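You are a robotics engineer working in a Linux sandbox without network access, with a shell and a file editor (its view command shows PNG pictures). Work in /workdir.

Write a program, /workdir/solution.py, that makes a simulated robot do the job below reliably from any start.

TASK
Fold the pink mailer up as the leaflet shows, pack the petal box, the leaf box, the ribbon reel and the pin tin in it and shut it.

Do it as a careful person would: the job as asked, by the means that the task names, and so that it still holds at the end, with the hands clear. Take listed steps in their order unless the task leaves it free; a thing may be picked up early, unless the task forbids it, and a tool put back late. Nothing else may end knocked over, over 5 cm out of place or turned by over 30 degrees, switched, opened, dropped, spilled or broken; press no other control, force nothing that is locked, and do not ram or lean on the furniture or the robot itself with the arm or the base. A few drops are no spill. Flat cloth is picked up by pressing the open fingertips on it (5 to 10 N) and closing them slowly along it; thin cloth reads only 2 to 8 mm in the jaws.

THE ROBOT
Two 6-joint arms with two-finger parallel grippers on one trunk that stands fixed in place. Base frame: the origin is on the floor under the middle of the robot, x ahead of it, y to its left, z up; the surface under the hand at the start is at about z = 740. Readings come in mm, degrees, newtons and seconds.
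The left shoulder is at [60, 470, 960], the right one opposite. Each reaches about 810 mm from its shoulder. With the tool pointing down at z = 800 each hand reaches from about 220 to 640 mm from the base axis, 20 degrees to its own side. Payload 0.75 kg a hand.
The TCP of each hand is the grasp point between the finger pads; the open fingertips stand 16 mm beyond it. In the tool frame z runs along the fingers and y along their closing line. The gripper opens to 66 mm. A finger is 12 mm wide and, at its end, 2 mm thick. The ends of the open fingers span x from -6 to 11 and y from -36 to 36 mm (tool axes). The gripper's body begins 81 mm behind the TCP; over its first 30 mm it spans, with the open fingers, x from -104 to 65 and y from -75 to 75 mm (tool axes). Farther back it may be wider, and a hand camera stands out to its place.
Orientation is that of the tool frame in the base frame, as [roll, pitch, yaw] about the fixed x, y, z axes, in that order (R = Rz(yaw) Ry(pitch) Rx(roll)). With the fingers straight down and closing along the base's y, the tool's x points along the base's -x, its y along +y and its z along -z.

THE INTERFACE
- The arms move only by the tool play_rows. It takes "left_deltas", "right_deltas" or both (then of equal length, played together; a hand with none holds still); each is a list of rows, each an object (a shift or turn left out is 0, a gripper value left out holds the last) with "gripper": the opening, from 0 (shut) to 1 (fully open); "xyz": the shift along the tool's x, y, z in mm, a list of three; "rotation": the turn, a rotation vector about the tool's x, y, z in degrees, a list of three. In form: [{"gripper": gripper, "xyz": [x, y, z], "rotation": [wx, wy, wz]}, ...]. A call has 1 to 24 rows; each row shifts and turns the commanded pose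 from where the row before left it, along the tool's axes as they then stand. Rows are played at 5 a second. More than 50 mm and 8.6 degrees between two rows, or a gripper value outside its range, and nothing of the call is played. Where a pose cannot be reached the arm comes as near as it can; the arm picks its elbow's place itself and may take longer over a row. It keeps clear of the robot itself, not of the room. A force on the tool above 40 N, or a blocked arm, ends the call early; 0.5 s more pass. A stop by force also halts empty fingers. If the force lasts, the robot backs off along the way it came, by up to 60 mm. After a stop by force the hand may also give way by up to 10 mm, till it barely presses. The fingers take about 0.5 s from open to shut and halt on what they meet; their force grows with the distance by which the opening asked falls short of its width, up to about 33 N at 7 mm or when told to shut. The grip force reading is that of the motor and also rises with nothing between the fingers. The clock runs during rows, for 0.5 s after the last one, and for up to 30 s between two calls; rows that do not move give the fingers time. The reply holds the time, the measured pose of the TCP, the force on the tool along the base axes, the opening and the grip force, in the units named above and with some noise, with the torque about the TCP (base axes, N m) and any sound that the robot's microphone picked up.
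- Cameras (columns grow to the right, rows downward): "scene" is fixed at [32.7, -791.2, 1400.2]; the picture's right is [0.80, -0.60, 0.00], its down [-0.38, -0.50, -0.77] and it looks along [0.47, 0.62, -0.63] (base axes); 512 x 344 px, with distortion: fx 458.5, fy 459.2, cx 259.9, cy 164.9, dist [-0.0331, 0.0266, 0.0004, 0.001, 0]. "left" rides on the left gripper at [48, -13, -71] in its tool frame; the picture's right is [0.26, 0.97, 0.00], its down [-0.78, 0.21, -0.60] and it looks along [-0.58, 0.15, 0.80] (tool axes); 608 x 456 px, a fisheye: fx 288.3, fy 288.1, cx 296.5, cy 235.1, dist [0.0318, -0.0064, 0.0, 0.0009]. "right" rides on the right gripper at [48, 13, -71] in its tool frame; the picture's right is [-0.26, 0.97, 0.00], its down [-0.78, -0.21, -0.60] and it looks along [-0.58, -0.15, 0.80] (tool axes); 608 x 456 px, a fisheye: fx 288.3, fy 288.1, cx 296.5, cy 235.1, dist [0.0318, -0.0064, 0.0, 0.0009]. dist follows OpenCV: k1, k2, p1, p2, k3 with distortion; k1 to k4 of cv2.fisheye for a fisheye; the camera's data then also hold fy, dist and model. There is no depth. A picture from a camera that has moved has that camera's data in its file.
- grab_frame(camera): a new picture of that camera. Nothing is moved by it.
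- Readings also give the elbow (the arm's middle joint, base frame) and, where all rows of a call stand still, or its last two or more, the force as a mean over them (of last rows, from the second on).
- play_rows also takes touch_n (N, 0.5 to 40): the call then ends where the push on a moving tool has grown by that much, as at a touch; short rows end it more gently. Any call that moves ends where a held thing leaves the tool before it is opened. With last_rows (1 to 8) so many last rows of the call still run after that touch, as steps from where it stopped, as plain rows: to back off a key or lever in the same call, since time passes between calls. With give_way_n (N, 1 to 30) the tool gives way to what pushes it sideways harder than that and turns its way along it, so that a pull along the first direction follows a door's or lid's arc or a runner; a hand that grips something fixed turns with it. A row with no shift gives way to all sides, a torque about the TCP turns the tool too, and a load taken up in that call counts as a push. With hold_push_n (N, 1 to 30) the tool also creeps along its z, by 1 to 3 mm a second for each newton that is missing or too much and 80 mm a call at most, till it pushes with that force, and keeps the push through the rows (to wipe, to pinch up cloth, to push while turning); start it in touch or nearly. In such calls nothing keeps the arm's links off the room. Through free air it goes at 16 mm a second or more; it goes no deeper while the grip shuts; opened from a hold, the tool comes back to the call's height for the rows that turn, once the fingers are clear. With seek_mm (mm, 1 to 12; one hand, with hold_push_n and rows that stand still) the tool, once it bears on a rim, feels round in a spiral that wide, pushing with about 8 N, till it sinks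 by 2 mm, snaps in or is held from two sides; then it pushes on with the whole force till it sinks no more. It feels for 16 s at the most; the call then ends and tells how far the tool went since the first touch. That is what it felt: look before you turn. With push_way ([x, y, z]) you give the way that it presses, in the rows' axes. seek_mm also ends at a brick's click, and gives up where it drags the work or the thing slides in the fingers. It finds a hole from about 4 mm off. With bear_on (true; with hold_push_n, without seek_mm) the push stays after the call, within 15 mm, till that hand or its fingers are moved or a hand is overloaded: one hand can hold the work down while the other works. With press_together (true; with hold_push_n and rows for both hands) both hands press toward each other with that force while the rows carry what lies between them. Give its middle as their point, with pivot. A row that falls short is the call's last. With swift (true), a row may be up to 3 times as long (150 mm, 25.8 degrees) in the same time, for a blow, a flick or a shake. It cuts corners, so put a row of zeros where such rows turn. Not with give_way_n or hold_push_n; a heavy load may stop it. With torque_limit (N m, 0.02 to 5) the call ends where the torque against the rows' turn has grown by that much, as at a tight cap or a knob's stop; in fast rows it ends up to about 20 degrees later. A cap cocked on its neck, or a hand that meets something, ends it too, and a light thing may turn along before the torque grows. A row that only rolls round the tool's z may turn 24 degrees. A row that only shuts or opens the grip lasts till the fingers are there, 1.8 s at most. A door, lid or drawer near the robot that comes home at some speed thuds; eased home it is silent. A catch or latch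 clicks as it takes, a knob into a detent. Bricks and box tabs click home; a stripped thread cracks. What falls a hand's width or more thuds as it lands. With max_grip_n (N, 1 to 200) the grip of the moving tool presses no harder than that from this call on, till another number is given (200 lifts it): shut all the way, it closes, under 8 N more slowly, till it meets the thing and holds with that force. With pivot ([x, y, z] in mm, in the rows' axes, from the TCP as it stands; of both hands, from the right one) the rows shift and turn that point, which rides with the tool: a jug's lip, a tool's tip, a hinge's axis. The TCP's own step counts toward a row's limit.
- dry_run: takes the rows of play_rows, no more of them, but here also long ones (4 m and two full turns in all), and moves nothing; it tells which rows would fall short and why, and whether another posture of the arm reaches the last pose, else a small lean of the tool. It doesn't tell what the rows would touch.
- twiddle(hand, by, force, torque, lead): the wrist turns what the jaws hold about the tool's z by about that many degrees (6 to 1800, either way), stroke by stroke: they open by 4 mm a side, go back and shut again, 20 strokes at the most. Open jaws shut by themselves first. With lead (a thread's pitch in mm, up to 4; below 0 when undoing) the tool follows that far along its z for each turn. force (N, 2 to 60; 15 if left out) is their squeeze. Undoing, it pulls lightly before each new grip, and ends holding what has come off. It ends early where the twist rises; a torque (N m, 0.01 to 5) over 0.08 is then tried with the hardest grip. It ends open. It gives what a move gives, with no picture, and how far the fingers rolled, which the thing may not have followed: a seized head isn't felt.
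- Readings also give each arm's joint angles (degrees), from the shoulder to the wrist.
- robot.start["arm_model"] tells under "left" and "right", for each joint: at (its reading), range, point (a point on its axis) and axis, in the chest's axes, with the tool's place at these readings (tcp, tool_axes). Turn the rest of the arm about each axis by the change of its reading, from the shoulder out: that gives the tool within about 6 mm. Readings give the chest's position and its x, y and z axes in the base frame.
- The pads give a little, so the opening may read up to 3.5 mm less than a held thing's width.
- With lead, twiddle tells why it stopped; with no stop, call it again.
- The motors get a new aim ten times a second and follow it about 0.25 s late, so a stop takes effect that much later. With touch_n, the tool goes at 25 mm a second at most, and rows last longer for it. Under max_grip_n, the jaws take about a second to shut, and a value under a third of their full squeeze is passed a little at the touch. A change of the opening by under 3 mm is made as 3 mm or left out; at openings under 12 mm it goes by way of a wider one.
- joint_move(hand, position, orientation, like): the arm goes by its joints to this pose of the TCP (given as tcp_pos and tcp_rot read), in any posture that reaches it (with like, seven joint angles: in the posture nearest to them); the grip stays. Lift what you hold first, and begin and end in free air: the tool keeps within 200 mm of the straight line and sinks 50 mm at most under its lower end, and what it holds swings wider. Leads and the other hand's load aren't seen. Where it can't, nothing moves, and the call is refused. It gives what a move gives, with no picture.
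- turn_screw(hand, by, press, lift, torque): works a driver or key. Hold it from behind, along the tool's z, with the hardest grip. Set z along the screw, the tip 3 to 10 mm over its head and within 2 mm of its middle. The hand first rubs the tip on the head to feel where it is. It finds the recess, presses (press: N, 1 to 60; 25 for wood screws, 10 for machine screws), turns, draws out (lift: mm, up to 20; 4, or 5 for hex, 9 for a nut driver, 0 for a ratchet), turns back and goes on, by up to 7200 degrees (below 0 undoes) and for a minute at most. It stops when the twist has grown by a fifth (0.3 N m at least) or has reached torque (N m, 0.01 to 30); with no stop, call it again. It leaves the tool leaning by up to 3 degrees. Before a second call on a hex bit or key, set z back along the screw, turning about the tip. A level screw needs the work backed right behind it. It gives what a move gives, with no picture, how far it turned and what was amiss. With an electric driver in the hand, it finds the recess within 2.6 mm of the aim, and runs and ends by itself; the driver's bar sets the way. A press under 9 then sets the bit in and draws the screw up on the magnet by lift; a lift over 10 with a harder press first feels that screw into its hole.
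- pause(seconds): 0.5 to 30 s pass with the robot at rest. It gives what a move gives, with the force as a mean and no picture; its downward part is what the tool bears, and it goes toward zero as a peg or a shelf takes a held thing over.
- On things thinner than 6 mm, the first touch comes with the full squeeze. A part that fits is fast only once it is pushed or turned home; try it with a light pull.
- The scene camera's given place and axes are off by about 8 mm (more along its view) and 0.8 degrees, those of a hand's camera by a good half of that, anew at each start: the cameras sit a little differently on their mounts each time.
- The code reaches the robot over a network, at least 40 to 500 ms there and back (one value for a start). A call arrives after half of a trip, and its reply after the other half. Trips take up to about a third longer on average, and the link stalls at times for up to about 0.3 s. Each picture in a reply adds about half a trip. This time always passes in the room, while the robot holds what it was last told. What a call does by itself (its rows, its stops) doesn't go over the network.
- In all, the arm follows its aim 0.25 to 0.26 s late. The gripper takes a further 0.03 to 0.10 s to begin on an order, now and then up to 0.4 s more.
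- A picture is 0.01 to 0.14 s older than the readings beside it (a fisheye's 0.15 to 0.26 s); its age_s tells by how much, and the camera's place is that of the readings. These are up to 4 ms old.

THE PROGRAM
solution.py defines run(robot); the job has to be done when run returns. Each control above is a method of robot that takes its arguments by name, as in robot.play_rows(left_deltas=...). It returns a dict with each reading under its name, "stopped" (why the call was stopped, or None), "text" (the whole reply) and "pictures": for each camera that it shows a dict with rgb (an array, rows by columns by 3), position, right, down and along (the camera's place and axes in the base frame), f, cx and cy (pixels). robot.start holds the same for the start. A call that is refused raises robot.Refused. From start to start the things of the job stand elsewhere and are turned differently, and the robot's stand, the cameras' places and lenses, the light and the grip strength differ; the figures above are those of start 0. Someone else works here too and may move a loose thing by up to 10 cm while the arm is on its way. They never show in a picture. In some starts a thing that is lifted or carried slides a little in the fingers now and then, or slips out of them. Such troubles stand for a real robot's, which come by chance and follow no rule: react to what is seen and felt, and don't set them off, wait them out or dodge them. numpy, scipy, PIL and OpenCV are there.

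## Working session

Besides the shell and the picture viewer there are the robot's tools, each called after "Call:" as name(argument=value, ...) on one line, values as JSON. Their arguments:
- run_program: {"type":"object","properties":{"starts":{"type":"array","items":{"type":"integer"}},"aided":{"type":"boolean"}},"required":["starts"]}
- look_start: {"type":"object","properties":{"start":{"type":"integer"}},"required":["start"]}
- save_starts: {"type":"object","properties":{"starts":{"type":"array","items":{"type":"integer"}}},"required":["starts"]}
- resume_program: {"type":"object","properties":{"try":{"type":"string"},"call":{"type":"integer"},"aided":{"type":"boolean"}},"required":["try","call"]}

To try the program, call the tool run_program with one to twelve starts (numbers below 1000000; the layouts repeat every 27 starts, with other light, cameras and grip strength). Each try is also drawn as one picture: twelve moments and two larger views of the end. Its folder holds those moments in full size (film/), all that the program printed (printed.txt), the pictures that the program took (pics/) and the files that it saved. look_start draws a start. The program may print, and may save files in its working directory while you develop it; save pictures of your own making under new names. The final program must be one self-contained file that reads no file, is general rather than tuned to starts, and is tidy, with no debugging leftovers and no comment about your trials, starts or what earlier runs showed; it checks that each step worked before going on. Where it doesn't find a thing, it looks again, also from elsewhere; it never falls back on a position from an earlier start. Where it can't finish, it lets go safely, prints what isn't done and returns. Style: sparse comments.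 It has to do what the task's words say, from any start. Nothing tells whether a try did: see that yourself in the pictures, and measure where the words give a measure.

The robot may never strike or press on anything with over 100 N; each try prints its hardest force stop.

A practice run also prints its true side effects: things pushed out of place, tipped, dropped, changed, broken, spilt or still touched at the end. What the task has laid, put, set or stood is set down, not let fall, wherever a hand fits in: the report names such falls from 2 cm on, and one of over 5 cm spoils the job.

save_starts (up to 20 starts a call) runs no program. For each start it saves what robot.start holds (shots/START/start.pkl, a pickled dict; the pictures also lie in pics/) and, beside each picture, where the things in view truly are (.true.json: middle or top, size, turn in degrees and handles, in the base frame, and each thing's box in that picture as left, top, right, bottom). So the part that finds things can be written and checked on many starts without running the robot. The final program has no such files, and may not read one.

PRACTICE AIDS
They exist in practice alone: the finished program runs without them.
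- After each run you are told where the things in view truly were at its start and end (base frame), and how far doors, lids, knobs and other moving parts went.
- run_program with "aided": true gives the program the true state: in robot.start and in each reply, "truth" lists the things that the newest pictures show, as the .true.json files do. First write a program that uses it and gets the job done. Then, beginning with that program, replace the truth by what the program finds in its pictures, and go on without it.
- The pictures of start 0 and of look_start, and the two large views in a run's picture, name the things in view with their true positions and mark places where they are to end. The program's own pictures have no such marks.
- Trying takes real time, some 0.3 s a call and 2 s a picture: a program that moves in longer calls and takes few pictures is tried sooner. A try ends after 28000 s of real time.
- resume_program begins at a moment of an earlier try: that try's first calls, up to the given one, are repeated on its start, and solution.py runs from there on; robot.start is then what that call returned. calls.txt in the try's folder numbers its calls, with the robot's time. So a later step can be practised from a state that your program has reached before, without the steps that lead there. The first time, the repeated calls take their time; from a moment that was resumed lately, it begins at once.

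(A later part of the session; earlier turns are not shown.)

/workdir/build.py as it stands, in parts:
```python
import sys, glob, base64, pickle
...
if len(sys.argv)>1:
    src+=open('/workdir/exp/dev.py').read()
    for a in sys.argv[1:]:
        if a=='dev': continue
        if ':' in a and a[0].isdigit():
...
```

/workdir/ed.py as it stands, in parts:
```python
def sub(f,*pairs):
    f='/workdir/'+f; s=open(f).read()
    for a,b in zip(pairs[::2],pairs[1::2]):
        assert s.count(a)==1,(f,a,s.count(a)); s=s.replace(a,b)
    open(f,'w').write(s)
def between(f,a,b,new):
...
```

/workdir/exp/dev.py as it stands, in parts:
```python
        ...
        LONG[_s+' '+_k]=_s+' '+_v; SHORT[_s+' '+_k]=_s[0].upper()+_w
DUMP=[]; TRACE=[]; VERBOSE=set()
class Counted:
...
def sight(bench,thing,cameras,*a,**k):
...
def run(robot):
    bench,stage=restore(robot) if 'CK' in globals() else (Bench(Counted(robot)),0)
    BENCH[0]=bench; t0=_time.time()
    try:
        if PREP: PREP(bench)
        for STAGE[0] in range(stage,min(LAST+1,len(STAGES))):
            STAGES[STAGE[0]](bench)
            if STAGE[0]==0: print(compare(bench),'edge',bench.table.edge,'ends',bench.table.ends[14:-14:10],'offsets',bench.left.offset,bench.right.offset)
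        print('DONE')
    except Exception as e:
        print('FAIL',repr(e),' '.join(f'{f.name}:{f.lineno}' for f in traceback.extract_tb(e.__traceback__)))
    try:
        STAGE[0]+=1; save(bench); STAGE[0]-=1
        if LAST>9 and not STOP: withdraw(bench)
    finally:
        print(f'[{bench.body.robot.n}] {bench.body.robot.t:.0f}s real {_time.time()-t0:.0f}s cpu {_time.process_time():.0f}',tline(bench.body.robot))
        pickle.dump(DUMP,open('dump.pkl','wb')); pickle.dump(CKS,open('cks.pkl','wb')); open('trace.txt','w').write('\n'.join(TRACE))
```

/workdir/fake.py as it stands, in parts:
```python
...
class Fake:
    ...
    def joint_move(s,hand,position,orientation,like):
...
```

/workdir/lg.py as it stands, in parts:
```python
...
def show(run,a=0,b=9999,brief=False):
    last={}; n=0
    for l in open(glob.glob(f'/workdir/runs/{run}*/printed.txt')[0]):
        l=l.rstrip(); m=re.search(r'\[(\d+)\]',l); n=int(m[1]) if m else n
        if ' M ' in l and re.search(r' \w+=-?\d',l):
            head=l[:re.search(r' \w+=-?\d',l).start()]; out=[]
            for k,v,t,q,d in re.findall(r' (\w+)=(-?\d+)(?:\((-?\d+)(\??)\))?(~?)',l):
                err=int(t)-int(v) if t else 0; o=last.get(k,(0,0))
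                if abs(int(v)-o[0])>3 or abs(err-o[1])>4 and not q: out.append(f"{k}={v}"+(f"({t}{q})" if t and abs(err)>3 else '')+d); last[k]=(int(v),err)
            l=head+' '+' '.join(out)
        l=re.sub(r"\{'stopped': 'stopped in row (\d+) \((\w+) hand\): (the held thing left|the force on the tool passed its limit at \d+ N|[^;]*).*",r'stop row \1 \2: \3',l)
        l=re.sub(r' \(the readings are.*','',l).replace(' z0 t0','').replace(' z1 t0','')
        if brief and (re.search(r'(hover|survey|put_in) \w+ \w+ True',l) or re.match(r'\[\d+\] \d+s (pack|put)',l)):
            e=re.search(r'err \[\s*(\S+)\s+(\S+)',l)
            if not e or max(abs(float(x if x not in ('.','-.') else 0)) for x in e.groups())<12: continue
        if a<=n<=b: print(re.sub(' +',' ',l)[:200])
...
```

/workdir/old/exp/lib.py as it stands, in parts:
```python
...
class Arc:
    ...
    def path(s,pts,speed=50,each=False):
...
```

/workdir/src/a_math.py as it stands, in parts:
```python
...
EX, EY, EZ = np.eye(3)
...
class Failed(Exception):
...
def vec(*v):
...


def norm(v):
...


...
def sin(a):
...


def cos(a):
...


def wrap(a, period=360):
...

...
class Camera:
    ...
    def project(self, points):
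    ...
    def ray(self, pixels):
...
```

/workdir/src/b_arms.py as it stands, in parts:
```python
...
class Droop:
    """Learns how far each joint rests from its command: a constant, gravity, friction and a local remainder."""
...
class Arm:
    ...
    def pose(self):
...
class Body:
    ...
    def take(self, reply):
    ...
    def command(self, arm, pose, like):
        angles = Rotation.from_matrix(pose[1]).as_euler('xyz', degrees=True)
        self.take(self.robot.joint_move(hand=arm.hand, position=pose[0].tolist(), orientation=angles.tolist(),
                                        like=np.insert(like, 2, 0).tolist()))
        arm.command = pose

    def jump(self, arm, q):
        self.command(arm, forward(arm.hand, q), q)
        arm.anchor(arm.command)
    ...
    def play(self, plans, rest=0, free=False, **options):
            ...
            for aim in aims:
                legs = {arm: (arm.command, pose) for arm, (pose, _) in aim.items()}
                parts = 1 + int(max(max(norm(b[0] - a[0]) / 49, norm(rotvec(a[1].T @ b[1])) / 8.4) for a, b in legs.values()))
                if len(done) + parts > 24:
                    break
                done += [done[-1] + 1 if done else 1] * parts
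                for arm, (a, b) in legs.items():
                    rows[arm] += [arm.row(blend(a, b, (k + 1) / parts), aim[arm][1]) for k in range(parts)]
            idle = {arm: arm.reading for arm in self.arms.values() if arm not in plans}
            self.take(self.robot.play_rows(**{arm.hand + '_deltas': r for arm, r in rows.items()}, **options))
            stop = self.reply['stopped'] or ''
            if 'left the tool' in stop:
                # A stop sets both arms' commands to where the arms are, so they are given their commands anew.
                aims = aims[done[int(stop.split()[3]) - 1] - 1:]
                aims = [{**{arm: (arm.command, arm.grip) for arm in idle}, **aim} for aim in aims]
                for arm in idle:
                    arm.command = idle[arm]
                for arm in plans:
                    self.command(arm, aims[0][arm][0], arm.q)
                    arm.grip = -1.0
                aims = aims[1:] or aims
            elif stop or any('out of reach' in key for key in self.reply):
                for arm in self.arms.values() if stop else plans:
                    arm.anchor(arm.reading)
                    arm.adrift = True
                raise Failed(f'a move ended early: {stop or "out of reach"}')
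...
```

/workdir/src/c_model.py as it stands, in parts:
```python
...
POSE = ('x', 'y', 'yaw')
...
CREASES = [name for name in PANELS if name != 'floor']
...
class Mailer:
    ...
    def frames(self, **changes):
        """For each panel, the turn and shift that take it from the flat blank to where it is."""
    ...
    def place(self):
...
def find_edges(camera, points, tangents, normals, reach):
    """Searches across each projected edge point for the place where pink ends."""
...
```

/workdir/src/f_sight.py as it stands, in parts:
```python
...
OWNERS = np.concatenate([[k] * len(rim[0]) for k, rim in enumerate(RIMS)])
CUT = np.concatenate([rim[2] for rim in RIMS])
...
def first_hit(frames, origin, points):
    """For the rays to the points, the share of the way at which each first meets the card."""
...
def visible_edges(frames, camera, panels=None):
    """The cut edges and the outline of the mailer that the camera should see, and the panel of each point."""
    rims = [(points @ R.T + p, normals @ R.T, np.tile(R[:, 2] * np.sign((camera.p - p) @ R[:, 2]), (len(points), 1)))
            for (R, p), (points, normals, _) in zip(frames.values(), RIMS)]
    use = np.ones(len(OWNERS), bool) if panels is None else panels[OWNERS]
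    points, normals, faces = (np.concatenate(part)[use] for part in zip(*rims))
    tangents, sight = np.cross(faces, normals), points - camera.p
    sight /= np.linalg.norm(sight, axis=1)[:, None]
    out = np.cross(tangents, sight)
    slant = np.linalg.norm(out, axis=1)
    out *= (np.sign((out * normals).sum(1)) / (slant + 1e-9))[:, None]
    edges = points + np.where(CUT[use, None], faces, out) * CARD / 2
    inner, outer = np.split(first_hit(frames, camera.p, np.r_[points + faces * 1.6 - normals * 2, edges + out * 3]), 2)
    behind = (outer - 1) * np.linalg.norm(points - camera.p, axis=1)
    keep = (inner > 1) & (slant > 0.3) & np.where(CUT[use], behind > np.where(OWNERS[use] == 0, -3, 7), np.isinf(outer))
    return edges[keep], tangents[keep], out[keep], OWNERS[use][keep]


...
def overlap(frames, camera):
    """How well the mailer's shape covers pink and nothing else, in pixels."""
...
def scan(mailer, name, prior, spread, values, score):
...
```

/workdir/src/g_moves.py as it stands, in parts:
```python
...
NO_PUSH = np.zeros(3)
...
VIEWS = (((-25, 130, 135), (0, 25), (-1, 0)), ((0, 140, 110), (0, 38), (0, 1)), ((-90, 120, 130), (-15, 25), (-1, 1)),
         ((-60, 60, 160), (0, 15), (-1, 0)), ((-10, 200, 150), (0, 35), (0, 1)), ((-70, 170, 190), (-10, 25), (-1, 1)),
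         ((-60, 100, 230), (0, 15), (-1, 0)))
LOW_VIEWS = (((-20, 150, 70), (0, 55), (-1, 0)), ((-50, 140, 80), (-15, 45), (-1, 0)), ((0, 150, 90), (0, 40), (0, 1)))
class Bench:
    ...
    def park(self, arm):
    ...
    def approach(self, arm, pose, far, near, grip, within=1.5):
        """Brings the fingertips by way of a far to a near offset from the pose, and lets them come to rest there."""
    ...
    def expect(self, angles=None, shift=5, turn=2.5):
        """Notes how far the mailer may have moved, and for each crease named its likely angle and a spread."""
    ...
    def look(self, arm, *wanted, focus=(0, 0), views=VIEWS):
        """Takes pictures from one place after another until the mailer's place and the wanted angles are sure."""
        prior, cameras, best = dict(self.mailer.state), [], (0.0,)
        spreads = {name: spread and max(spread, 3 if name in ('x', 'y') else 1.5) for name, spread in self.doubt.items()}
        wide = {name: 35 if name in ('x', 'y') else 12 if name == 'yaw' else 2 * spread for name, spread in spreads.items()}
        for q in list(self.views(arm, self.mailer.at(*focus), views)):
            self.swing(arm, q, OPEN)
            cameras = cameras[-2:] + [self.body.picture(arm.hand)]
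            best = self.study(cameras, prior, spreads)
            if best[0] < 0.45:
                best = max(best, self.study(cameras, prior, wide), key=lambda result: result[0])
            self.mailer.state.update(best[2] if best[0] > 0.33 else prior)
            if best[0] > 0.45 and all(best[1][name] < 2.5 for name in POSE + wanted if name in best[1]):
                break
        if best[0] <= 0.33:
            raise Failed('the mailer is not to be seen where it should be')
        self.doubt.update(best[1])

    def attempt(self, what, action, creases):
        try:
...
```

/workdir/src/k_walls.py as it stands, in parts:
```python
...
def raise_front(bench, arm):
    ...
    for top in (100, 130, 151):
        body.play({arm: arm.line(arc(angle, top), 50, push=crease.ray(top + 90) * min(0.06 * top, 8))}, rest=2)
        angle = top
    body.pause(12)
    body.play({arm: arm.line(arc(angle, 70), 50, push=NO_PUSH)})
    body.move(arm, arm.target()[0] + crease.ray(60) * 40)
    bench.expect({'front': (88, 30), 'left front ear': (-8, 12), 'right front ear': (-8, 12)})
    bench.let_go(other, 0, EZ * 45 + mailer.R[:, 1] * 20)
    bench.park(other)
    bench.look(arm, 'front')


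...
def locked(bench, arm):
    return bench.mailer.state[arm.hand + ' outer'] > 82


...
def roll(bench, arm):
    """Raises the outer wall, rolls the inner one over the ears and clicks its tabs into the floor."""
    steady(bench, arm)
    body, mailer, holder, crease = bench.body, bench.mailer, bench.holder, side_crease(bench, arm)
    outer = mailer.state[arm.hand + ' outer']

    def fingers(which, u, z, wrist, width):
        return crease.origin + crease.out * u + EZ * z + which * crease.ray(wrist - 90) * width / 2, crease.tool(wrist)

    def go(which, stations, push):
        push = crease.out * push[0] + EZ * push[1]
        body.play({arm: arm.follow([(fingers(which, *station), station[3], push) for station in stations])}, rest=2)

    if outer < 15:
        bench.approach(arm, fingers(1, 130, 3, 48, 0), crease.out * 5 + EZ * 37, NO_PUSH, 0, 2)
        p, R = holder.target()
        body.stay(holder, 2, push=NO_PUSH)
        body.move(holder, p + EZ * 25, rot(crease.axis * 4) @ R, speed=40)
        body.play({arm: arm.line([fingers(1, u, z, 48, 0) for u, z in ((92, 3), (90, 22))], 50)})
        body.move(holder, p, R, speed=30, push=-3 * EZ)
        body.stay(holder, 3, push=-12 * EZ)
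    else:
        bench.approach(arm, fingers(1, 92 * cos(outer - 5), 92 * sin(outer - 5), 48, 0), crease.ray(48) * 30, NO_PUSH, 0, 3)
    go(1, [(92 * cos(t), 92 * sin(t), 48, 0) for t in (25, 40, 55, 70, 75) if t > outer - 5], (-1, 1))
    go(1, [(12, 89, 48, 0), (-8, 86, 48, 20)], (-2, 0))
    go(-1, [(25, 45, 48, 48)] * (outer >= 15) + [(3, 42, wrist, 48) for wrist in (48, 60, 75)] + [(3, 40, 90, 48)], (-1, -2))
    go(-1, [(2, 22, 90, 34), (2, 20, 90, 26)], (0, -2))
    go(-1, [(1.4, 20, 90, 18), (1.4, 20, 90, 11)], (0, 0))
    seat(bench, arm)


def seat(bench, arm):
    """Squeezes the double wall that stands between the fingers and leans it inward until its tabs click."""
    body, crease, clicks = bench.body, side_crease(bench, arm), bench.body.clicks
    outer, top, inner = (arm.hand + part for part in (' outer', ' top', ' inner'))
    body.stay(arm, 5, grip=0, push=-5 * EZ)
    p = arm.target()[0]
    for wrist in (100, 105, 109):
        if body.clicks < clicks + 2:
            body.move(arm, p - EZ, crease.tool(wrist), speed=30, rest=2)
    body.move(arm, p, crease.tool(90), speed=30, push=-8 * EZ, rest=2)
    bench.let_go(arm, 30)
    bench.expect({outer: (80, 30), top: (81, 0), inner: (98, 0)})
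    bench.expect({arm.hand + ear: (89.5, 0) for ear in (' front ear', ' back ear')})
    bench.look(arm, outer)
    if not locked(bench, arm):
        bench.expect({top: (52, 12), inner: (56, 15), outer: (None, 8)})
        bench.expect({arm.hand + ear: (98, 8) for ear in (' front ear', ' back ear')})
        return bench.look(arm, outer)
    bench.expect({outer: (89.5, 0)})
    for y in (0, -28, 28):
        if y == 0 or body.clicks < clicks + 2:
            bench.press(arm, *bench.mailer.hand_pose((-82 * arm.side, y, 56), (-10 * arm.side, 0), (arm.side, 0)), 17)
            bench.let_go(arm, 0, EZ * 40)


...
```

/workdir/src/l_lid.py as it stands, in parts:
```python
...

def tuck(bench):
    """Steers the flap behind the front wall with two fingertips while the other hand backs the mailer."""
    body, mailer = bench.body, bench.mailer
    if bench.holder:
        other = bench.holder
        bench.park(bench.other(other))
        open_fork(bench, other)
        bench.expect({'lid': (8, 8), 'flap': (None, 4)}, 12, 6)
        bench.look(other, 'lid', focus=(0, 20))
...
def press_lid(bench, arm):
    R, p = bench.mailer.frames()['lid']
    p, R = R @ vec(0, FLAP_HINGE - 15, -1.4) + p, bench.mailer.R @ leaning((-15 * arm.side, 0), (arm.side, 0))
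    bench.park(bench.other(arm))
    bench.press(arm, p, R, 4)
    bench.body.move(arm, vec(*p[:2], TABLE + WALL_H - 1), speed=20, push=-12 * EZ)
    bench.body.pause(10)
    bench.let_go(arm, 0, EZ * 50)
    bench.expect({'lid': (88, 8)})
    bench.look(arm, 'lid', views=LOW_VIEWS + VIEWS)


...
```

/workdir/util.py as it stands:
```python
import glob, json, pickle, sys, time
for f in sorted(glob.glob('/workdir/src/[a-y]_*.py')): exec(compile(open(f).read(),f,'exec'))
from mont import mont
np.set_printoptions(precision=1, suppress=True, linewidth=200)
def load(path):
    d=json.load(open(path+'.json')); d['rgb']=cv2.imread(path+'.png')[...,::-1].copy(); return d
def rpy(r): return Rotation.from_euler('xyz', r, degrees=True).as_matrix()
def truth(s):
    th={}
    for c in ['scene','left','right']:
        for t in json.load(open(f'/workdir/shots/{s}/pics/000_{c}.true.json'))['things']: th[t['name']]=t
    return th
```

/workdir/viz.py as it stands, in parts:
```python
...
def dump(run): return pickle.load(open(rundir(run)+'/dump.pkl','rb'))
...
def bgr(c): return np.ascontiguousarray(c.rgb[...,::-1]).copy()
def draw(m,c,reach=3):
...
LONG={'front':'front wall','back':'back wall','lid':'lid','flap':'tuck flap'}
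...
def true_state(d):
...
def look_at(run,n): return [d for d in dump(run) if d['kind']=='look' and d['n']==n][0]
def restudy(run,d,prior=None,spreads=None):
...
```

```bash
cd /workdir && cat ed.py && cat > /tmp/e.py <<'E'
import sys; sys.path.insert(0,'/workdir')
from ed import *
sub('b_arms','''        self.take(self.robot.joint_move(hand=arm.hand, position=pose[0].tolist(), orientation=angles.tolist(),
                                        like=np.insert(like, 2, 0).tolist()))
''','''        try:
            self.take(self.robot.joint_move(hand=arm.hand, position=pose[0].tolist(), orientation=angles.tolist(),
                                            like=np.insert(like, 2, 0).tolist()))
        except self.robot.Refused as refusal:
            raise Failed(f'a move was refused: {refusal}') from None
''','''            idle = {arm: arm.reading for arm in self.arms.values() if arm not in plans}
''','''            idle = [arm for arm in self.arms.values() if arm not in plans]
''','''                for arm in idle:
                    arm.command = idle[arm]
''','''                for arm in idle:
                    self.command(arm, arm.reading, arm.q)
''')
sub('g_moves','''        self.doubt.update(best[1])
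''','''        self.doubt.update(best[1])
        return cameras
''')
sub('k_walls',"""' outer'] > 82""","""' outer'] > 64""")
between('k_walls',"    outer = mailer.state[arm.hand + ' outer']\n","    def fingers(",'''    outer, top, inner = (mailer.state[arm.hand + part] for part in (' outer', ' top', ' inner'))

''') if 0 else None
sub('k_walls',"    outer = mailer.state[arm.hand + ' outer']\n","    outer, top, inner = (mailer.state[arm.hand + part] for part in (' outer', ' top', ' inner'))\n",
'''    else:
        bench.approach(arm, fingers(1, 92 * cos(outer - 5), 92 * sin(outer - 5), 48, 0), crease.ray(48) * 30, NO_PUSH, 0, 3)
    go(1, [(92 * cos(t), 92 * sin(t), 48, 0) for t in (25, 40, 55, 70, 75) if t > outer - 5], (-1, 1))
    go(1, [(12, 89, 48, 0), (-8, 86, 48, 20)], (-2, 0))
    go(-1, [(25, 45, 48, 48)] * (outer >= 15) + [(3, 42, wrist, 48) for wrist in (48, 60, 75)] + [(3, 40, 90, 48)], (-1, -2))
''','''    elif top + inner < 60:
        bench.approach(arm, fingers(1, 92 * cos(outer - 8), 92 * sin(outer - 8), 48, 0), crease.out * 30 + EZ * 15, NO_PUSH, 0, 3)
    if outer < 15 or top + inner < 60:
        go(1, [(92 * cos(t), 92 * sin(t), 48, 0) for t in (25, 40, 55, 70, 75) if t > outer - 5], (-1, 1))
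        go(1, [(12, 89, 48, 0), (-8, 86, 48, 20)], (-2, 0))
    else:
        bench.approach(arm, fingers(-1, 50 * cos(outer - 14), 50 * sin(outer - 14), 48, 56), crease.ray(48) * 50, NO_PUSH, 56, 2)
        go(-1, [(44 * cos(t), 44 * sin(t), 48, 56) for t in (55, 70)], (-1, 0))
    go(-1, [(3, 42, wrist, 48) for wrist in (48, 60, 75)] + [(3, 40, 90, 48)], (-1, -2))
''',"bench.expect({outer: (80, 30), top","bench.expect({outer: (89.5, 30), top",
"""        return bench.look(arm, outer)
    bench.expect({outer: (89.5, 0)})
""","""        bench.look(arm, outer)
        return
    bench.expect({outer: (89.5, 0)})
""")
sub('l_lid','''    bench.park(other)
    bench.look(arm, 'lid', views=LOW_VIEWS + VIEWS)
''','''    bench.park(other)
    check_lid(bench, arm)
''','''    bench.expect({'lid': (88, 8)})
    bench.look(arm, 'lid', views=LOW_VIEWS + VIEWS)
''','''    bench.expect({'lid': (88, 8)})
    check_lid(bench, arm)
''','''def tuck(bench):''','''def check_lid(bench, arm):
    """A shut lid lies below the tops of the walls, so it is shut unless it shows above them."""
    cameras = bench.look(arm, 'lid', views=LOW_VIEWS + VIEWS)
    if bench.mailer.state['lid'] > 74:
        scan(bench.mailer, 'lid', 91.5, 6, np.arange(75.5, 92, 2), lambda frames: sum(overlap(frames, camera) for camera in cameras))


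def tuck(bench):''')
E
python3 /tmp/e.py; cat > exp/p1.py <<'E'
def PREP(bench):
    bench.left.adrift=True; bench.left.droop=Droop()
E
python3 build.py dev 055_start13:326 exp/p1.py LAST=3
```

```text
def sub(f,*pairs):
    f='/workdir/'+f; s=open(f).read()
    for a,b in zip(pairs[::2],pairs[1::2]):
        assert s.count(a)==1,(f,a,s.count(a)); s=s.replace(a,b)
    open(f,'w').write(s)
def between(f,a,b,new):
    f='/workdir/'+f; s=open(f).read(); i=s.index(a); j=len(s) if b is None else s.index(b,i); open(f,'w').write(s[:i]+new+s[j:])Traceback (most recent call last):
  File "/tmp/e.py", line 3, in <module>
    sub('b_arms','''        self.take(self.robot.joint_move(hand=arm.hand, position=pose[0].tolist(), orientation=angles.tolist(),
    ~~~^^^^^^^^^^^^^^^^^^^^^^^^^^^^^^^^^^^^^^^^^^^^^^^^^^^^^^^^^^^^^^^^^^^^^^^^^^^^^^^^^^^^^^^^^^^^^^^^^^^^^^^^^^^^^^^^^^^^^^^^^^^
                                            like=np.insert(like, 2, 0).tolist()))
                                            ^^^^^^^^^^^^^^^^^^^^^^^^^^^^^^^^^^^^^
    ...<10 lines>...
                        self.command(arm, arm.reading, arm.q)
                        ^^^^^^^^^^^^^^^^^^^^^^^^^^^^^^^^^^^^^
    ''')
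    ^^^^
  File "/workdir/ed.py", line 2, in sub
    f='/workdir/'+f; s=open(f).read()
                       ~~~~^^^
FileNotFoundError: [Errno 2] No such file or directory: '/workdir/b_arms'
```

```bash
cd /workdir && sed -i "s#f='/workdir/'+f;#f='/workdir/'+(f if '.' in f else 'src/'+f+'.py');#" ed.py && python3 /tmp/e.py && python3 build.py dev 055_start13:326 exp/p1.py LAST=3 && echo ok
```

```text
ok
```

Call:
resume_program(try="055_start13", call=326, aided=true)

```text
start 13: the program ran to its end; ended at 746 s after 29 calls; force stops 0; side effects: none; picture: runs/056_start13/film.png
truly, at the start (base frame, mm): pink mailer middle [370.0, 78.0, 741.0], turned -111.0 degrees; petal box middle [589.0, 370.0, 749.0], turned 176.0 degrees; pink mailer inside top [374.0, 76.0, 743.0], turned -111.0 degrees; leaf box middle [332.0, -266.0, 748.0], turned -24.0 degrees; ribbon reel middle [586.0, 291.0, 749.0], turned -143.0 degrees; pin tin middle [564.0, -151.0, 748.0], turned -133.0 degrees; pink mailer right wall top middle [318.0, -57.0, 741.0], turned to 0.0 degrees (shut 90.0, open 0.0); pink mailer right inner wall middle [308.0, -85.0, 741.0], turned to 0.0 degrees (shut 90.0, open 0.0); pink mailer right outer wall middle [329.0, -29.0, 741.0], turned to -0.0 degrees (shut 90.0, open 0.0); pink mailer right back ear middle [405.0, -52.0, 741.0], turned to 0.0 degrees (shut 90.0, open 0.0); pink mailer right front ear middle [257.0, 5.0, 741.0], turned to -0.0 degrees (shut 90.0, open 0.0); pink mailer right lid wing middle [486.0, -70.0, 741.0], turned to 0.0 degrees (shut 90.0, open 0.0); pink mailer back wall middle [446.0, 49.0, 741.0], turned to -0.0 degrees (shut 90.0, open 0.0); pink mailer left inner wall middle [433.0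, 240.0, 741.0], turned to 0.0 degrees (shut 90.0, open 0.0); pink mailer left wall top middle [422.0, 213.0, 741.0], turned to 0.0 degrees (shut 90.0, open 0.0); pink mailer front wall middle [295.0, 107.0, 741.0], turned to 0.0 degrees (shut 90.0, open 0.0)
truly, at the end (base frame, mm): pink mailer middle [365.0, 2.0, 741.0], turned -91.0 degrees; petal box middle [589.0, 370.0, 749.0], turned 176.0 degrees; pink mailer inside top [369.0, 2.0, 743.0], turned -91.0 degrees; leaf box middle [332.0, -325.0, 748.0], turned -24.0 degrees; ribbon reel middle [586.0, 291.0, 749.0], turned -143.0 degrees; pin tin middle [569.0, -271.0, 748.0], turned -133.0 degrees; pink mailer right wall top middle [363.0, -83.0, 795.0], turned to 85.6 degrees (shut 90.0, open 0.0); pink mailer right lid wing middle [462.0, -96.0, 827.0], turned to -0.4 degrees (shut 90.0, open 0.0); pink mailer right outer wall middle [363.0, -86.0, 768.0], turned to 89.5 degrees (shut 90.0, open 0.0); pink mailer right inner wall middle [363.0, -79.0, 769.0], turned to 93.6 degrees (shut 90.0, open 0.0); pink mailer right back ear middle [394.0, -84.0, 767.0], turned to 89.6 degrees (shut 90.0, open 0.0); pink mailer right front ear middle [333.0, -82.0, 767.0], turned to 89.6 degrees (shut 90.0, open 0.0); pink mailer lid middle [463.0, 0.0, 826.0], turned to -52.4 degrees (shut 90.0, open 0.0); pink mailer back wall middle [420.0, 1.0, 768.0], turned to 89.2 degrees (shut 90.0, open 0.0); pink mailer front wall middle [311.0, 3.0, 768.0], turned to 89.8 degrees (shut 90.0, open 0.0); pink mailer tuck flap middle [521.0, -1.0, 874.0], turned to 7.0 degrees (shut 90.0, open 0.0)
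truly, parts that move: pink mailer right wall top turns from 90 (shut) to 0 (open) degrees: 0 at the start, 0 to 92.7 on the way, 85.6 at the end; pink mailer right inner wall turns from 90 (shut) to 0 (open) degrees: 0 at the start, 0 to 108.4 on the way, 93.6 at the end; pink mailer right outer wall turns from 90 (shut) to 0 (open) degrees: -0 at the start, -0 to 90.9 on the way, 89.5 at the end; pink mailer right back ear turns from 90 (shut) to 0 (open) degrees: 0 at the start, -21.1 to 171.4 on the way, 89.6 at the end; pink mailer right front ear turns from 90 (shut) to 0 (open) degrees: -0 at the start, -42.7 to 172 on the way, 89.6 at the end; pink mailer right lid wing turns from 90 (shut) to 0 (open) degrees: 0 at the start, -0.5 to 0.2 on the way, -0.4 at the end; pink mailer back wall turns from 90 (shut) to 0 (open) degrees: -0 at the start, -0 to 151.1 on the way, 89.2 at the end; pink mailer left inner wall turns from 90 (shut) to 0 (open) degrees: 0 at the start, 0 to 118.7 on the way, 98.9 at the end
[326] 690s lock the left wall
     [335] {'heard': 'click, click'}
   [341] 718s seat l [0.64] M 369,-3 -91 (+4.4 -4.6 -0.5 z0 t0) F=89 B=89 L=-52 T=8 Lfe=90 Lbe=90 Lo=89 Lt=81 Li=98(101?) Rfe=90 Rbe=90 Ro=90 Rt=81(87) Ri=98(94) Rw=-2
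   [355] 746s build_sides r [0.34, 0.34, 0.49] M 368,-1 -92 (+3.0 -3.4 -0.7 z0 t0) F=90 B=89 L=-52 T=7 Lfe=90 Lbe=90 Lo=90 Lt=81 Li=98 Rfe=90 Rbe=90 Ro=90 Rt=81(86) Ri=98(94) Rw=-2
DONE
[355] 746s real 105s cpu 2 M365,2,741 -91 t0 F=90 B=89 L=-52 T=7 Rfe=90 Rbe=90 Ro=90 Rt=86 Ri=94
```

```bash
cd /workdir && cat > show.py <<'E'
from viz import *
import sys
ims=[]
for a in sys.argv[1:]:
    run,n=a.split(':'); ds=[d for d in dump(run) if d['kind']=='look' and d['n']==int(n)]; d=ds[0]
    m,cs,fit,doubt=restudy(run,d); print(a,round(fit,2),round(d['result'][0],2),cs[-1].slip); ims+=[bgr(cs[-1]),draw(m,cs[-1])]
cv2.imwrite('/workdir/v/a.png',np.vstack([np.hstack(ims[i:i+2]) for i in range(0,len(ims),2)]))
E
python3 - <<'E'
import sys; sys.path.insert(0,'/workdir')
from viz import *
for r in ('056_start13','055_start6'): print([(d['n'],len(d['cams']),round(d['result'][0],2)) for d in dump(r) if d['kind']=='look'])
E
```

```text
[(341, 1, 0.64), (353, 1, 0.34), (353, 1, 0.34), (355, 2, 0.49)]
[(145, 1, 0.81), (160, 1, 0.76), (176, 1, 0.79), (197, 1, 0.83), (230, 1, 0.71), (245, 1, 0.75), (255, 1, 0.65), (265, 1, 0.62), (275, 1, 0.66), (296, 1, 0.68), (312, 1, 0.66), (322, 1, 0.63), (331, 1, 0.63), (353, 1, 0.63), (366, 1, 0.47), (391, 1, 0.61), (422, 1, 0.39), (422, 1, 0.47), (446, 1, 0.56), (475, 1, 0.48), (486, 1, 0.6), (499, 1, 0.59), (515, 1, 0.35), (515, 1, 0.35), (517, 2, 0.48), (526, 1, 0.68), (535, 1, 0.63), (543, 1, 0.58), (545, 2, 0.6), (589, 1, 0.73), (601, 1, 0.71), (613, 1, 0.71), (626, 1, 0.71), (637, 1, 0.72), (648, 1, 0.71)]
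```

```bash
cd /workdir && python3 show.py 056_start13:353 055_start6:422 055_start6:515
```

```text
056_start13:353 0.34 0.34 [-0.1 -0.1  1.   0.4  0.   0. ]
055_start6:422 0.39 0.39 [-0.4 -0.3  0.9  0.2  0.2  0.1]
055_start6:515 0.35 0.35 [-0.1  0.1  1.  -0.1  0.  -0. ]
```

View /workdir/v/a.png

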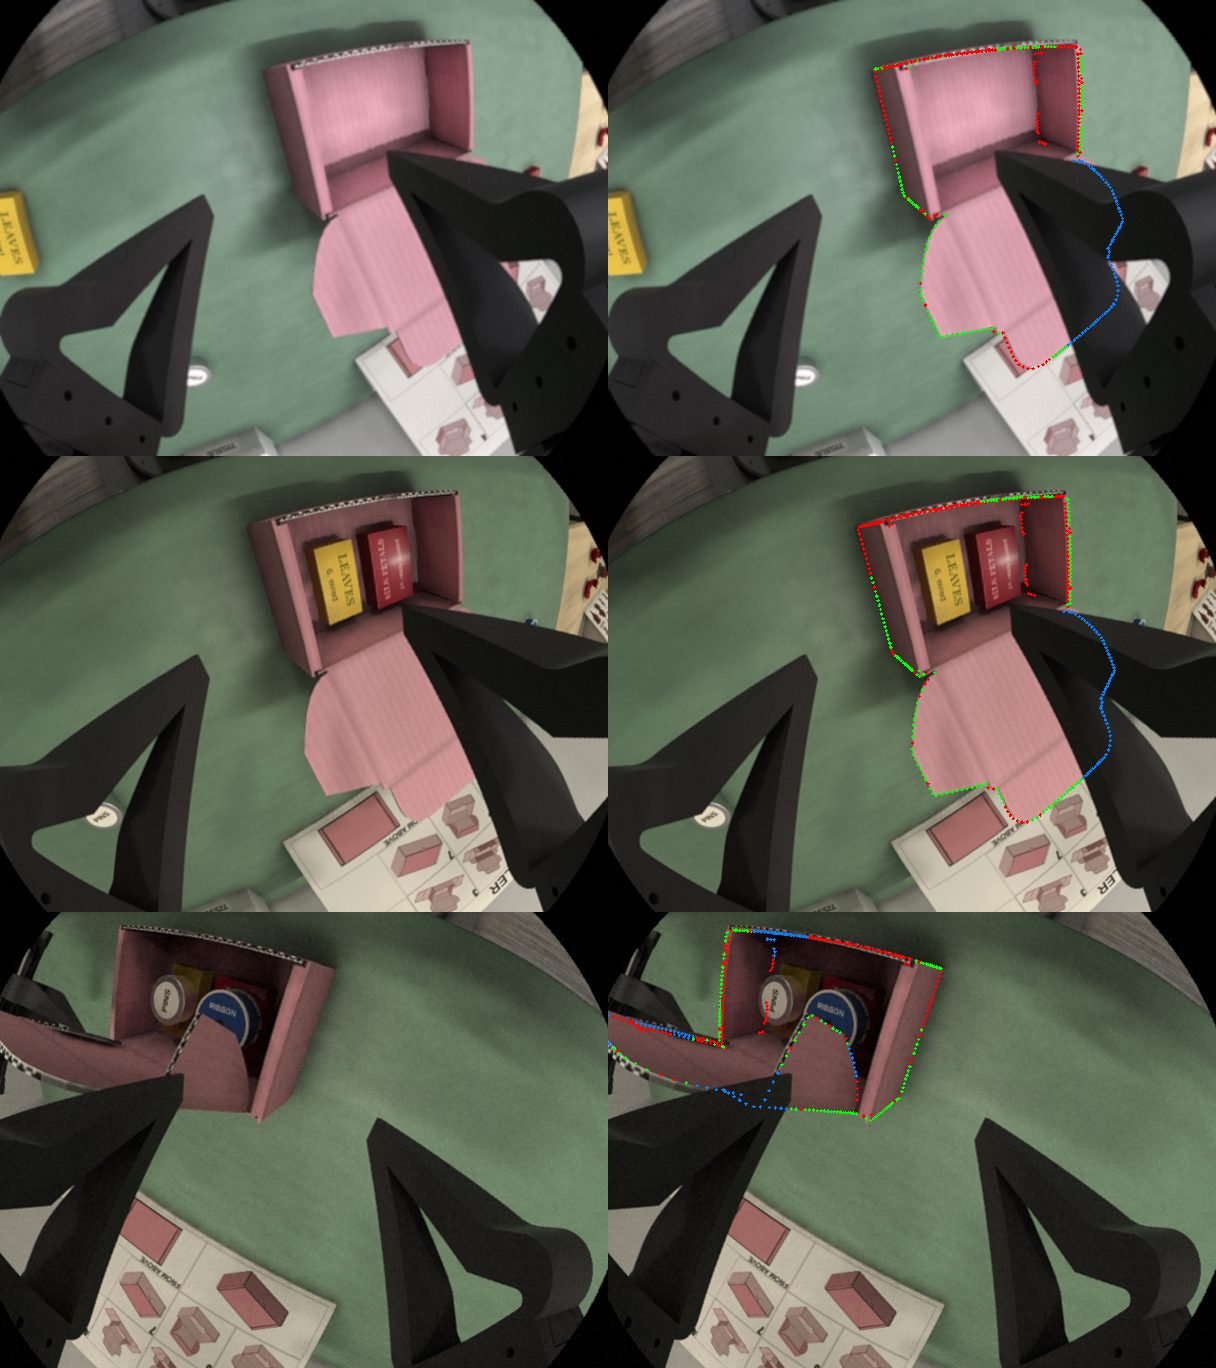

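```bash
cd /workdir && cat > /tmp/a.py <<'E'
import sys; sys.path.insert(0,'/workdir')
from viz import *
def zoom(m,c,mid,half,k):
    x0,y0=int(mid[0]-half[0]),int(mid[1]-half[1]); im=cv2.resize(bgr(c)[y0:y0+2*half[1],x0:x0+2*half[0]],None,None,k,k,cv2.INTER_CUBIC)
    P,T,N,o=visible_edges(m.frames(),c); f,n,ok=find_edges(c,P,T,N,5); uv=c.project(P)
    for p,q,g in zip(uv,f,ok):
        t=lambda p:tuple(int(v) for v in ((p-(x0,y0)+0.5)*k))
        cv2.circle(im,t(p),2,(0,0,255),-1)
        if g: cv2.circle(im,t(q),1,(0,255,255),-1)
    return im
run='056_start13'; d=look_at(run,353); m,cs,fit,doubt=restudy(run,d)
cv2.imwrite('/workdir/v/a.png',zoom(m,cs[0],(370,130),(120,100),5))
E
python3 /tmp/a.py
```

```text
(no output)
```

View /workdir/v/a.png

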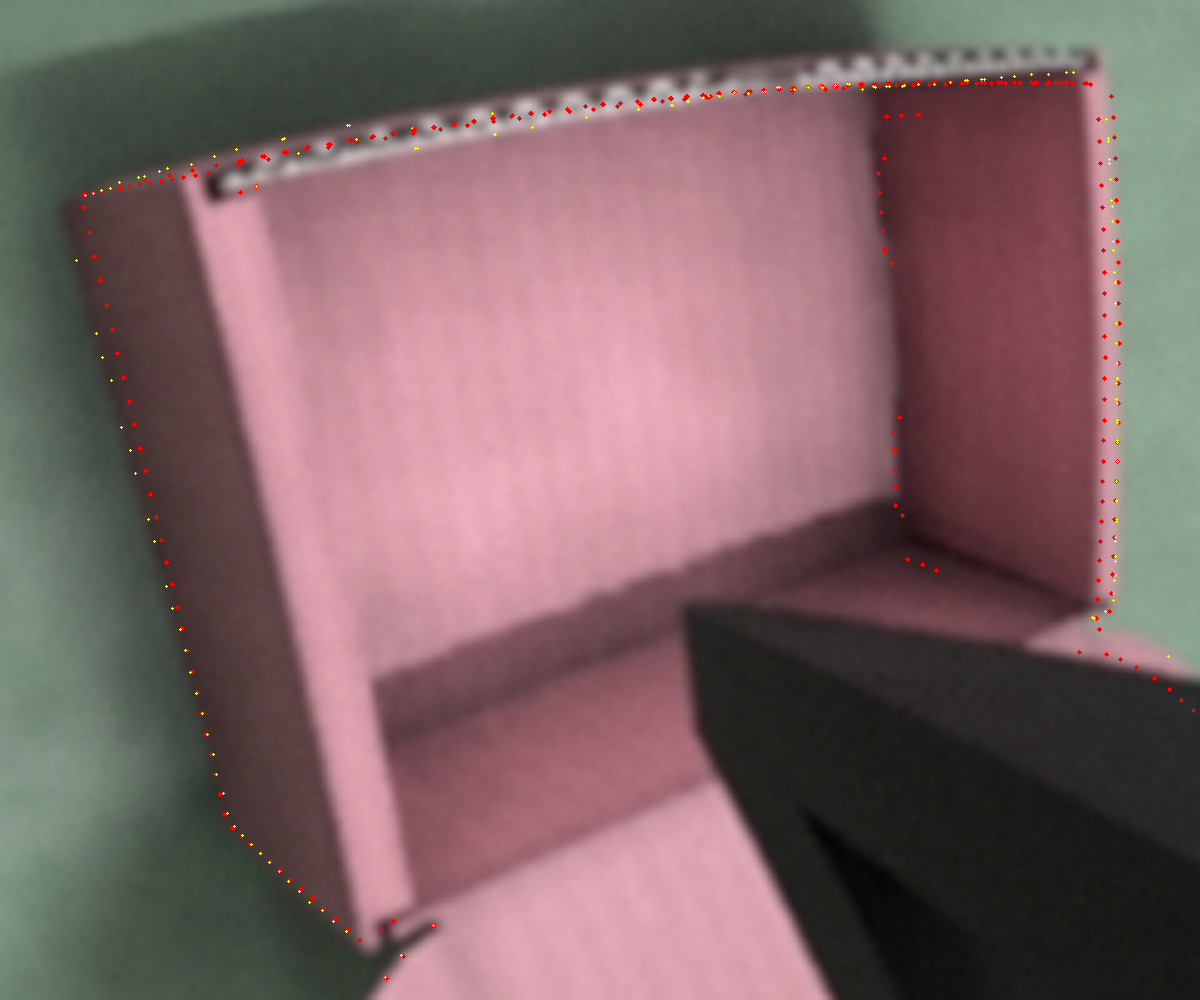

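```bash
cd /workdir && nproc && cat > t3.py <<'E'
import os; os.environ['OMP_NUM_THREADS']='1'; os.environ['OPENBLAS_NUM_THREADS']='1'
from viz import *
cv2.setNumThreads(1)
import sys, multiprocessing as mp
def job(a):
    run,d=a; T=true_state(d); m,c,fit,doubt=restudy(run,d)
    ang={k:m.state[k]-T[k] for k in CREASES if d['spreads'][k]>0 and d['truth'].get(LONG[k],{}).get('n')==d['n'] and doubt.get(k,0)<2.5 and not (k in('lid','flap') and T['lid']>85)}
    return run,d['n'],d['cams'][-1]['hand'][0],fit,vec(*(m.place-[T[k] for k in POSE])[:2],wrap(m.place[2]-T['yaw'])),ang
runs=[r.split('/')[-1] for a in sys.argv[1:] if a!='-v' for r in sorted(glob.glob(f'/workdir/runs/{a}*'))]
jobs=[(r,d) for r in runs for d in dump(r) if d['kind']=='look' and len(d['cams'])==1 and d['spreads']['x']<30]
res=mp.Pool(os.cpu_count()).map(job,jobs); E=[];A=[]
for r in runs:
    rr=[x for x in res if x[0]==r]
    if not rr: continue
    med=np.median([x[4] for x in rr],0)
    for x in rr:
        e=x[4]-med; E.append(e); A+=list(x[5].values())
        if x[3]<0.5 or np.abs(e*(1,1,2)).max()>3 or any(abs(v)>5 for v in x[5].values()): print(r,x[1],x[2],'%.2f'%x[3],e,{k:round(v) for k,v in x[5].items() if abs(v)>5}) if '-v' in sys.argv else 0
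f=np.array([x[3] for x in res]); print(len(f),'fit mean %.3f min %.2f p10 %.2f'%(f.mean(),f.min(),np.percentile(f,10)),'rms',np.sqrt(np.mean(np.square(E),0)).round(2).tolist(),'ang med %.2f p95 %.1f n %d'%(np.median(np.abs(A)),np.percentile(np.abs(A),95),len(A)))
E
time python3 t3.py 055 056 -v
```

```text
2
055_start23 254 r 0.52 [-0.4  0.7  0.1] {'right outer': -17}
055_start23 256 r 0.48 [0.1 0.8 0.1] {'right outer': -17}
055_start6 366 r 0.47 [ 5.8  0.9 -0.4] {}
055_start6 422 r 0.39 [ 3.5  2.8 -1.6] {}
055_start6 475 r 0.48 [ 4.8  1.2 -0.4] {}
055_start6 515 l 0.35 [ 1.4 -1.7  1.2] {}
056_start13 353 r 0.34 [ 1.1  1.9 -1.1] {}
75 fit mean 0.666 min 0.34 p10 0.51 rms [1.14, 0.89, 0.45] ang med 0.51 p95 1.6 n 263
real	0m9.551s
user	0m17.850s
sys	0m0.216s
```

```bash
cd /workdir && cp src/f_sight.py /tmp/f_sight.bak && cat > /tmp/e.py <<'E'
import sys; sys.path.insert(0,'/workdir')
from ed import *
sub('f_sight','''    inner, outer = np.split(first_hit(frames, camera.p, np.r_[points + faces * 1.6 - normals * 2, edges + out * 3]), 2)
    behind = (outer - 1) * np.linalg.norm(points - camera.p, axis=1)
    keep = (inner > 1) & (slant > 0.3) & np.where(CUT[use], behind > np.where(OWNERS[use] == 0, -3, 7), np.isinf(outer))
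''','''    beyond = edges + out * np.where(CUT[use, None], 3, 0.3)
    inner, outer = np.split(first_hit(frames, camera.p, np.r_[points + faces * 1.6 - normals * 2, beyond]), 2)
    behind = (outer - 1) * np.linalg.norm(points - camera.p, axis=1)
    keep = (inner > 1) & (slant > 0.3) & np.where(CUT[use], behind > np.where(OWNERS[use] == 0, -3, 7), np.isinf(outer))
    # A rim's corrugation hides the outline that lies close behind it.
    rims, others = np.flatnonzero(keep & CUT[use]), np.flatnonzero(keep & ~CUT[use])
    alongside = (sight[others] @ sight[rims].T > cos(1.3)) & (np.abs(tangents[others] @ tangents[rims].T) > 0.9)
    keep[others[alongside.any(1)]] = False
''')
E
python3 /tmp/e.py; python3 t3.py 055 056 -v
```

```text
055_start13 260 r 0.53 [-1.6  0.5 -0. ] {'right outer': -16}
055_start13 324 l 0.47 [-0.1  0.6 -0.1] {}
055_start23 256 r 0.58 [0.  0.8 0.1] {'right outer': -17}
055_start3 341 l 0.42 [-0.   0.5  0.7] {}
055_start3 343 l 0.50 [0.4 0.6 0.7] {}
056_start13 341 l 0.47 [-0.  -0.9  0.3] {'left outer': -15}
056_start13 353 r 0.49 [ 0.   0.9 -0.3] {}
75 fit mean 0.689 min 0.42 p10 0.54 rms [0.63, 0.76, 0.38] ang med 0.47 p95 1.4 n 262
```

```bash
cd /workdir && cat lg.py && cat > /tmp/e.py <<'E'
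import sys; sys.path.insert(0,'/workdir')
from ed import *
sub('exp/dev.py','''DUMP=[]; TRACE=[]''','''LOG=[]; _print=print
def print(*a):
    s=' '.join(str(x) for x in a); LOG.append(s)
    if s.startswith(('While','FAIL','DONE','Not')) or 'force' in s: _print(s[:230])
DUMP=[]; TRACE=[]''',
"""open('trace.txt','w').write('\\n'.join(TRACE))""","""open('trace.txt','w').write('\\n'.join(TRACE)); open('log.txt','w').write('\\n'.join(LOG)+'\\n')
        steps=[l.split('s ',1)[1] for l in LOG if l.startswith('[') and ' real ' not in l]
        _print('repeats',{s:steps.count(s) for s in steps if steps.count(s)>1+('front wall' in s)},'clicks',bench.body.clicks)""")
E
python3 /tmp/e.py; sed -i "s#printed.txt#log.txt#" lg.py; for r in runs/05[456]*; do cp $r/printed.txt $r/log.txt; done; python3 build.py dev && OMP_NUM_THREADS=1 timeout 500 python3 fake.py 0 | tail -3
```

```text
import sys,glob,re
def show(run,a=0,b=9999,brief=False):
    last={}; n=0
    for l in open(glob.glob(f'/workdir/runs/{run}*/printed.txt')[0]):
        l=l.rstrip(); m=re.search(r'\[(\d+)\]',l); n=int(m[1]) if m else n
        if ' M ' in l and re.search(r' \w+=-?\d',l):
            head=l[:re.search(r' \w+=-?\d',l).start()]; out=[]
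            for k,v,t,q,d in re.findall(r' (\w+)=(-?\d+)(?:\((-?\d+)(\??)\))?(~?)',l):
                err=int(t)-int(v) if t else 0; o=last.get(k,(0,0))
                if abs(int(v)-o[0])>3 or abs(err-o[1])>4 and not q: out.append(f"{k}={v}"+(f"({t}{q})" if t and abs(err)>3 else '')+d); last[k]=(int(v),err)
            l=head+' '+' '.join(out)
        l=re.sub(r"\{'stopped': 'stopped in row (\d+) \((\w+) hand\): (the held thing left|the force on the tool passed its limit at \d+ N|[^;]*).*",r'stop row \1 \2: \3',l)
        l=re.sub(r' \(the readings are.*','',l).replace(' z0 t0','').replace(' z1 t0','')
        if brief and (re.search(r'(hover|survey|put_in) \w+ \w+ True',l) or re.match(r'\[\d+\] \d+s (pack|put)',l)):
            e=re.search(r'err \[\s*(\S+)\s+(\S+)',l)
            if not e or max(abs(float(x if x not in ('.','-.') else 0)) for x in e.groups())<12: continue
        if a<=n<=b: print(re.sub(' +',' ',l)[:200])
if __name__=='__main__':
    A=sys.argv[1:]; br='-b' in A; A=[x for x in A if x!='-b']; show(A[0],*map(int,A[1:]),brief=br)
0 t=952 calls=378 pics=41 cpu=3 aside [590  69]>[410 330] [506 258]>[510 300] FAIL TypeError("'NoneType' object is not iterable") main shut_lid work_through attempt tuck check_lid scan <lambda>
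     hands -2 seat<roll<attempt<work_throu
```

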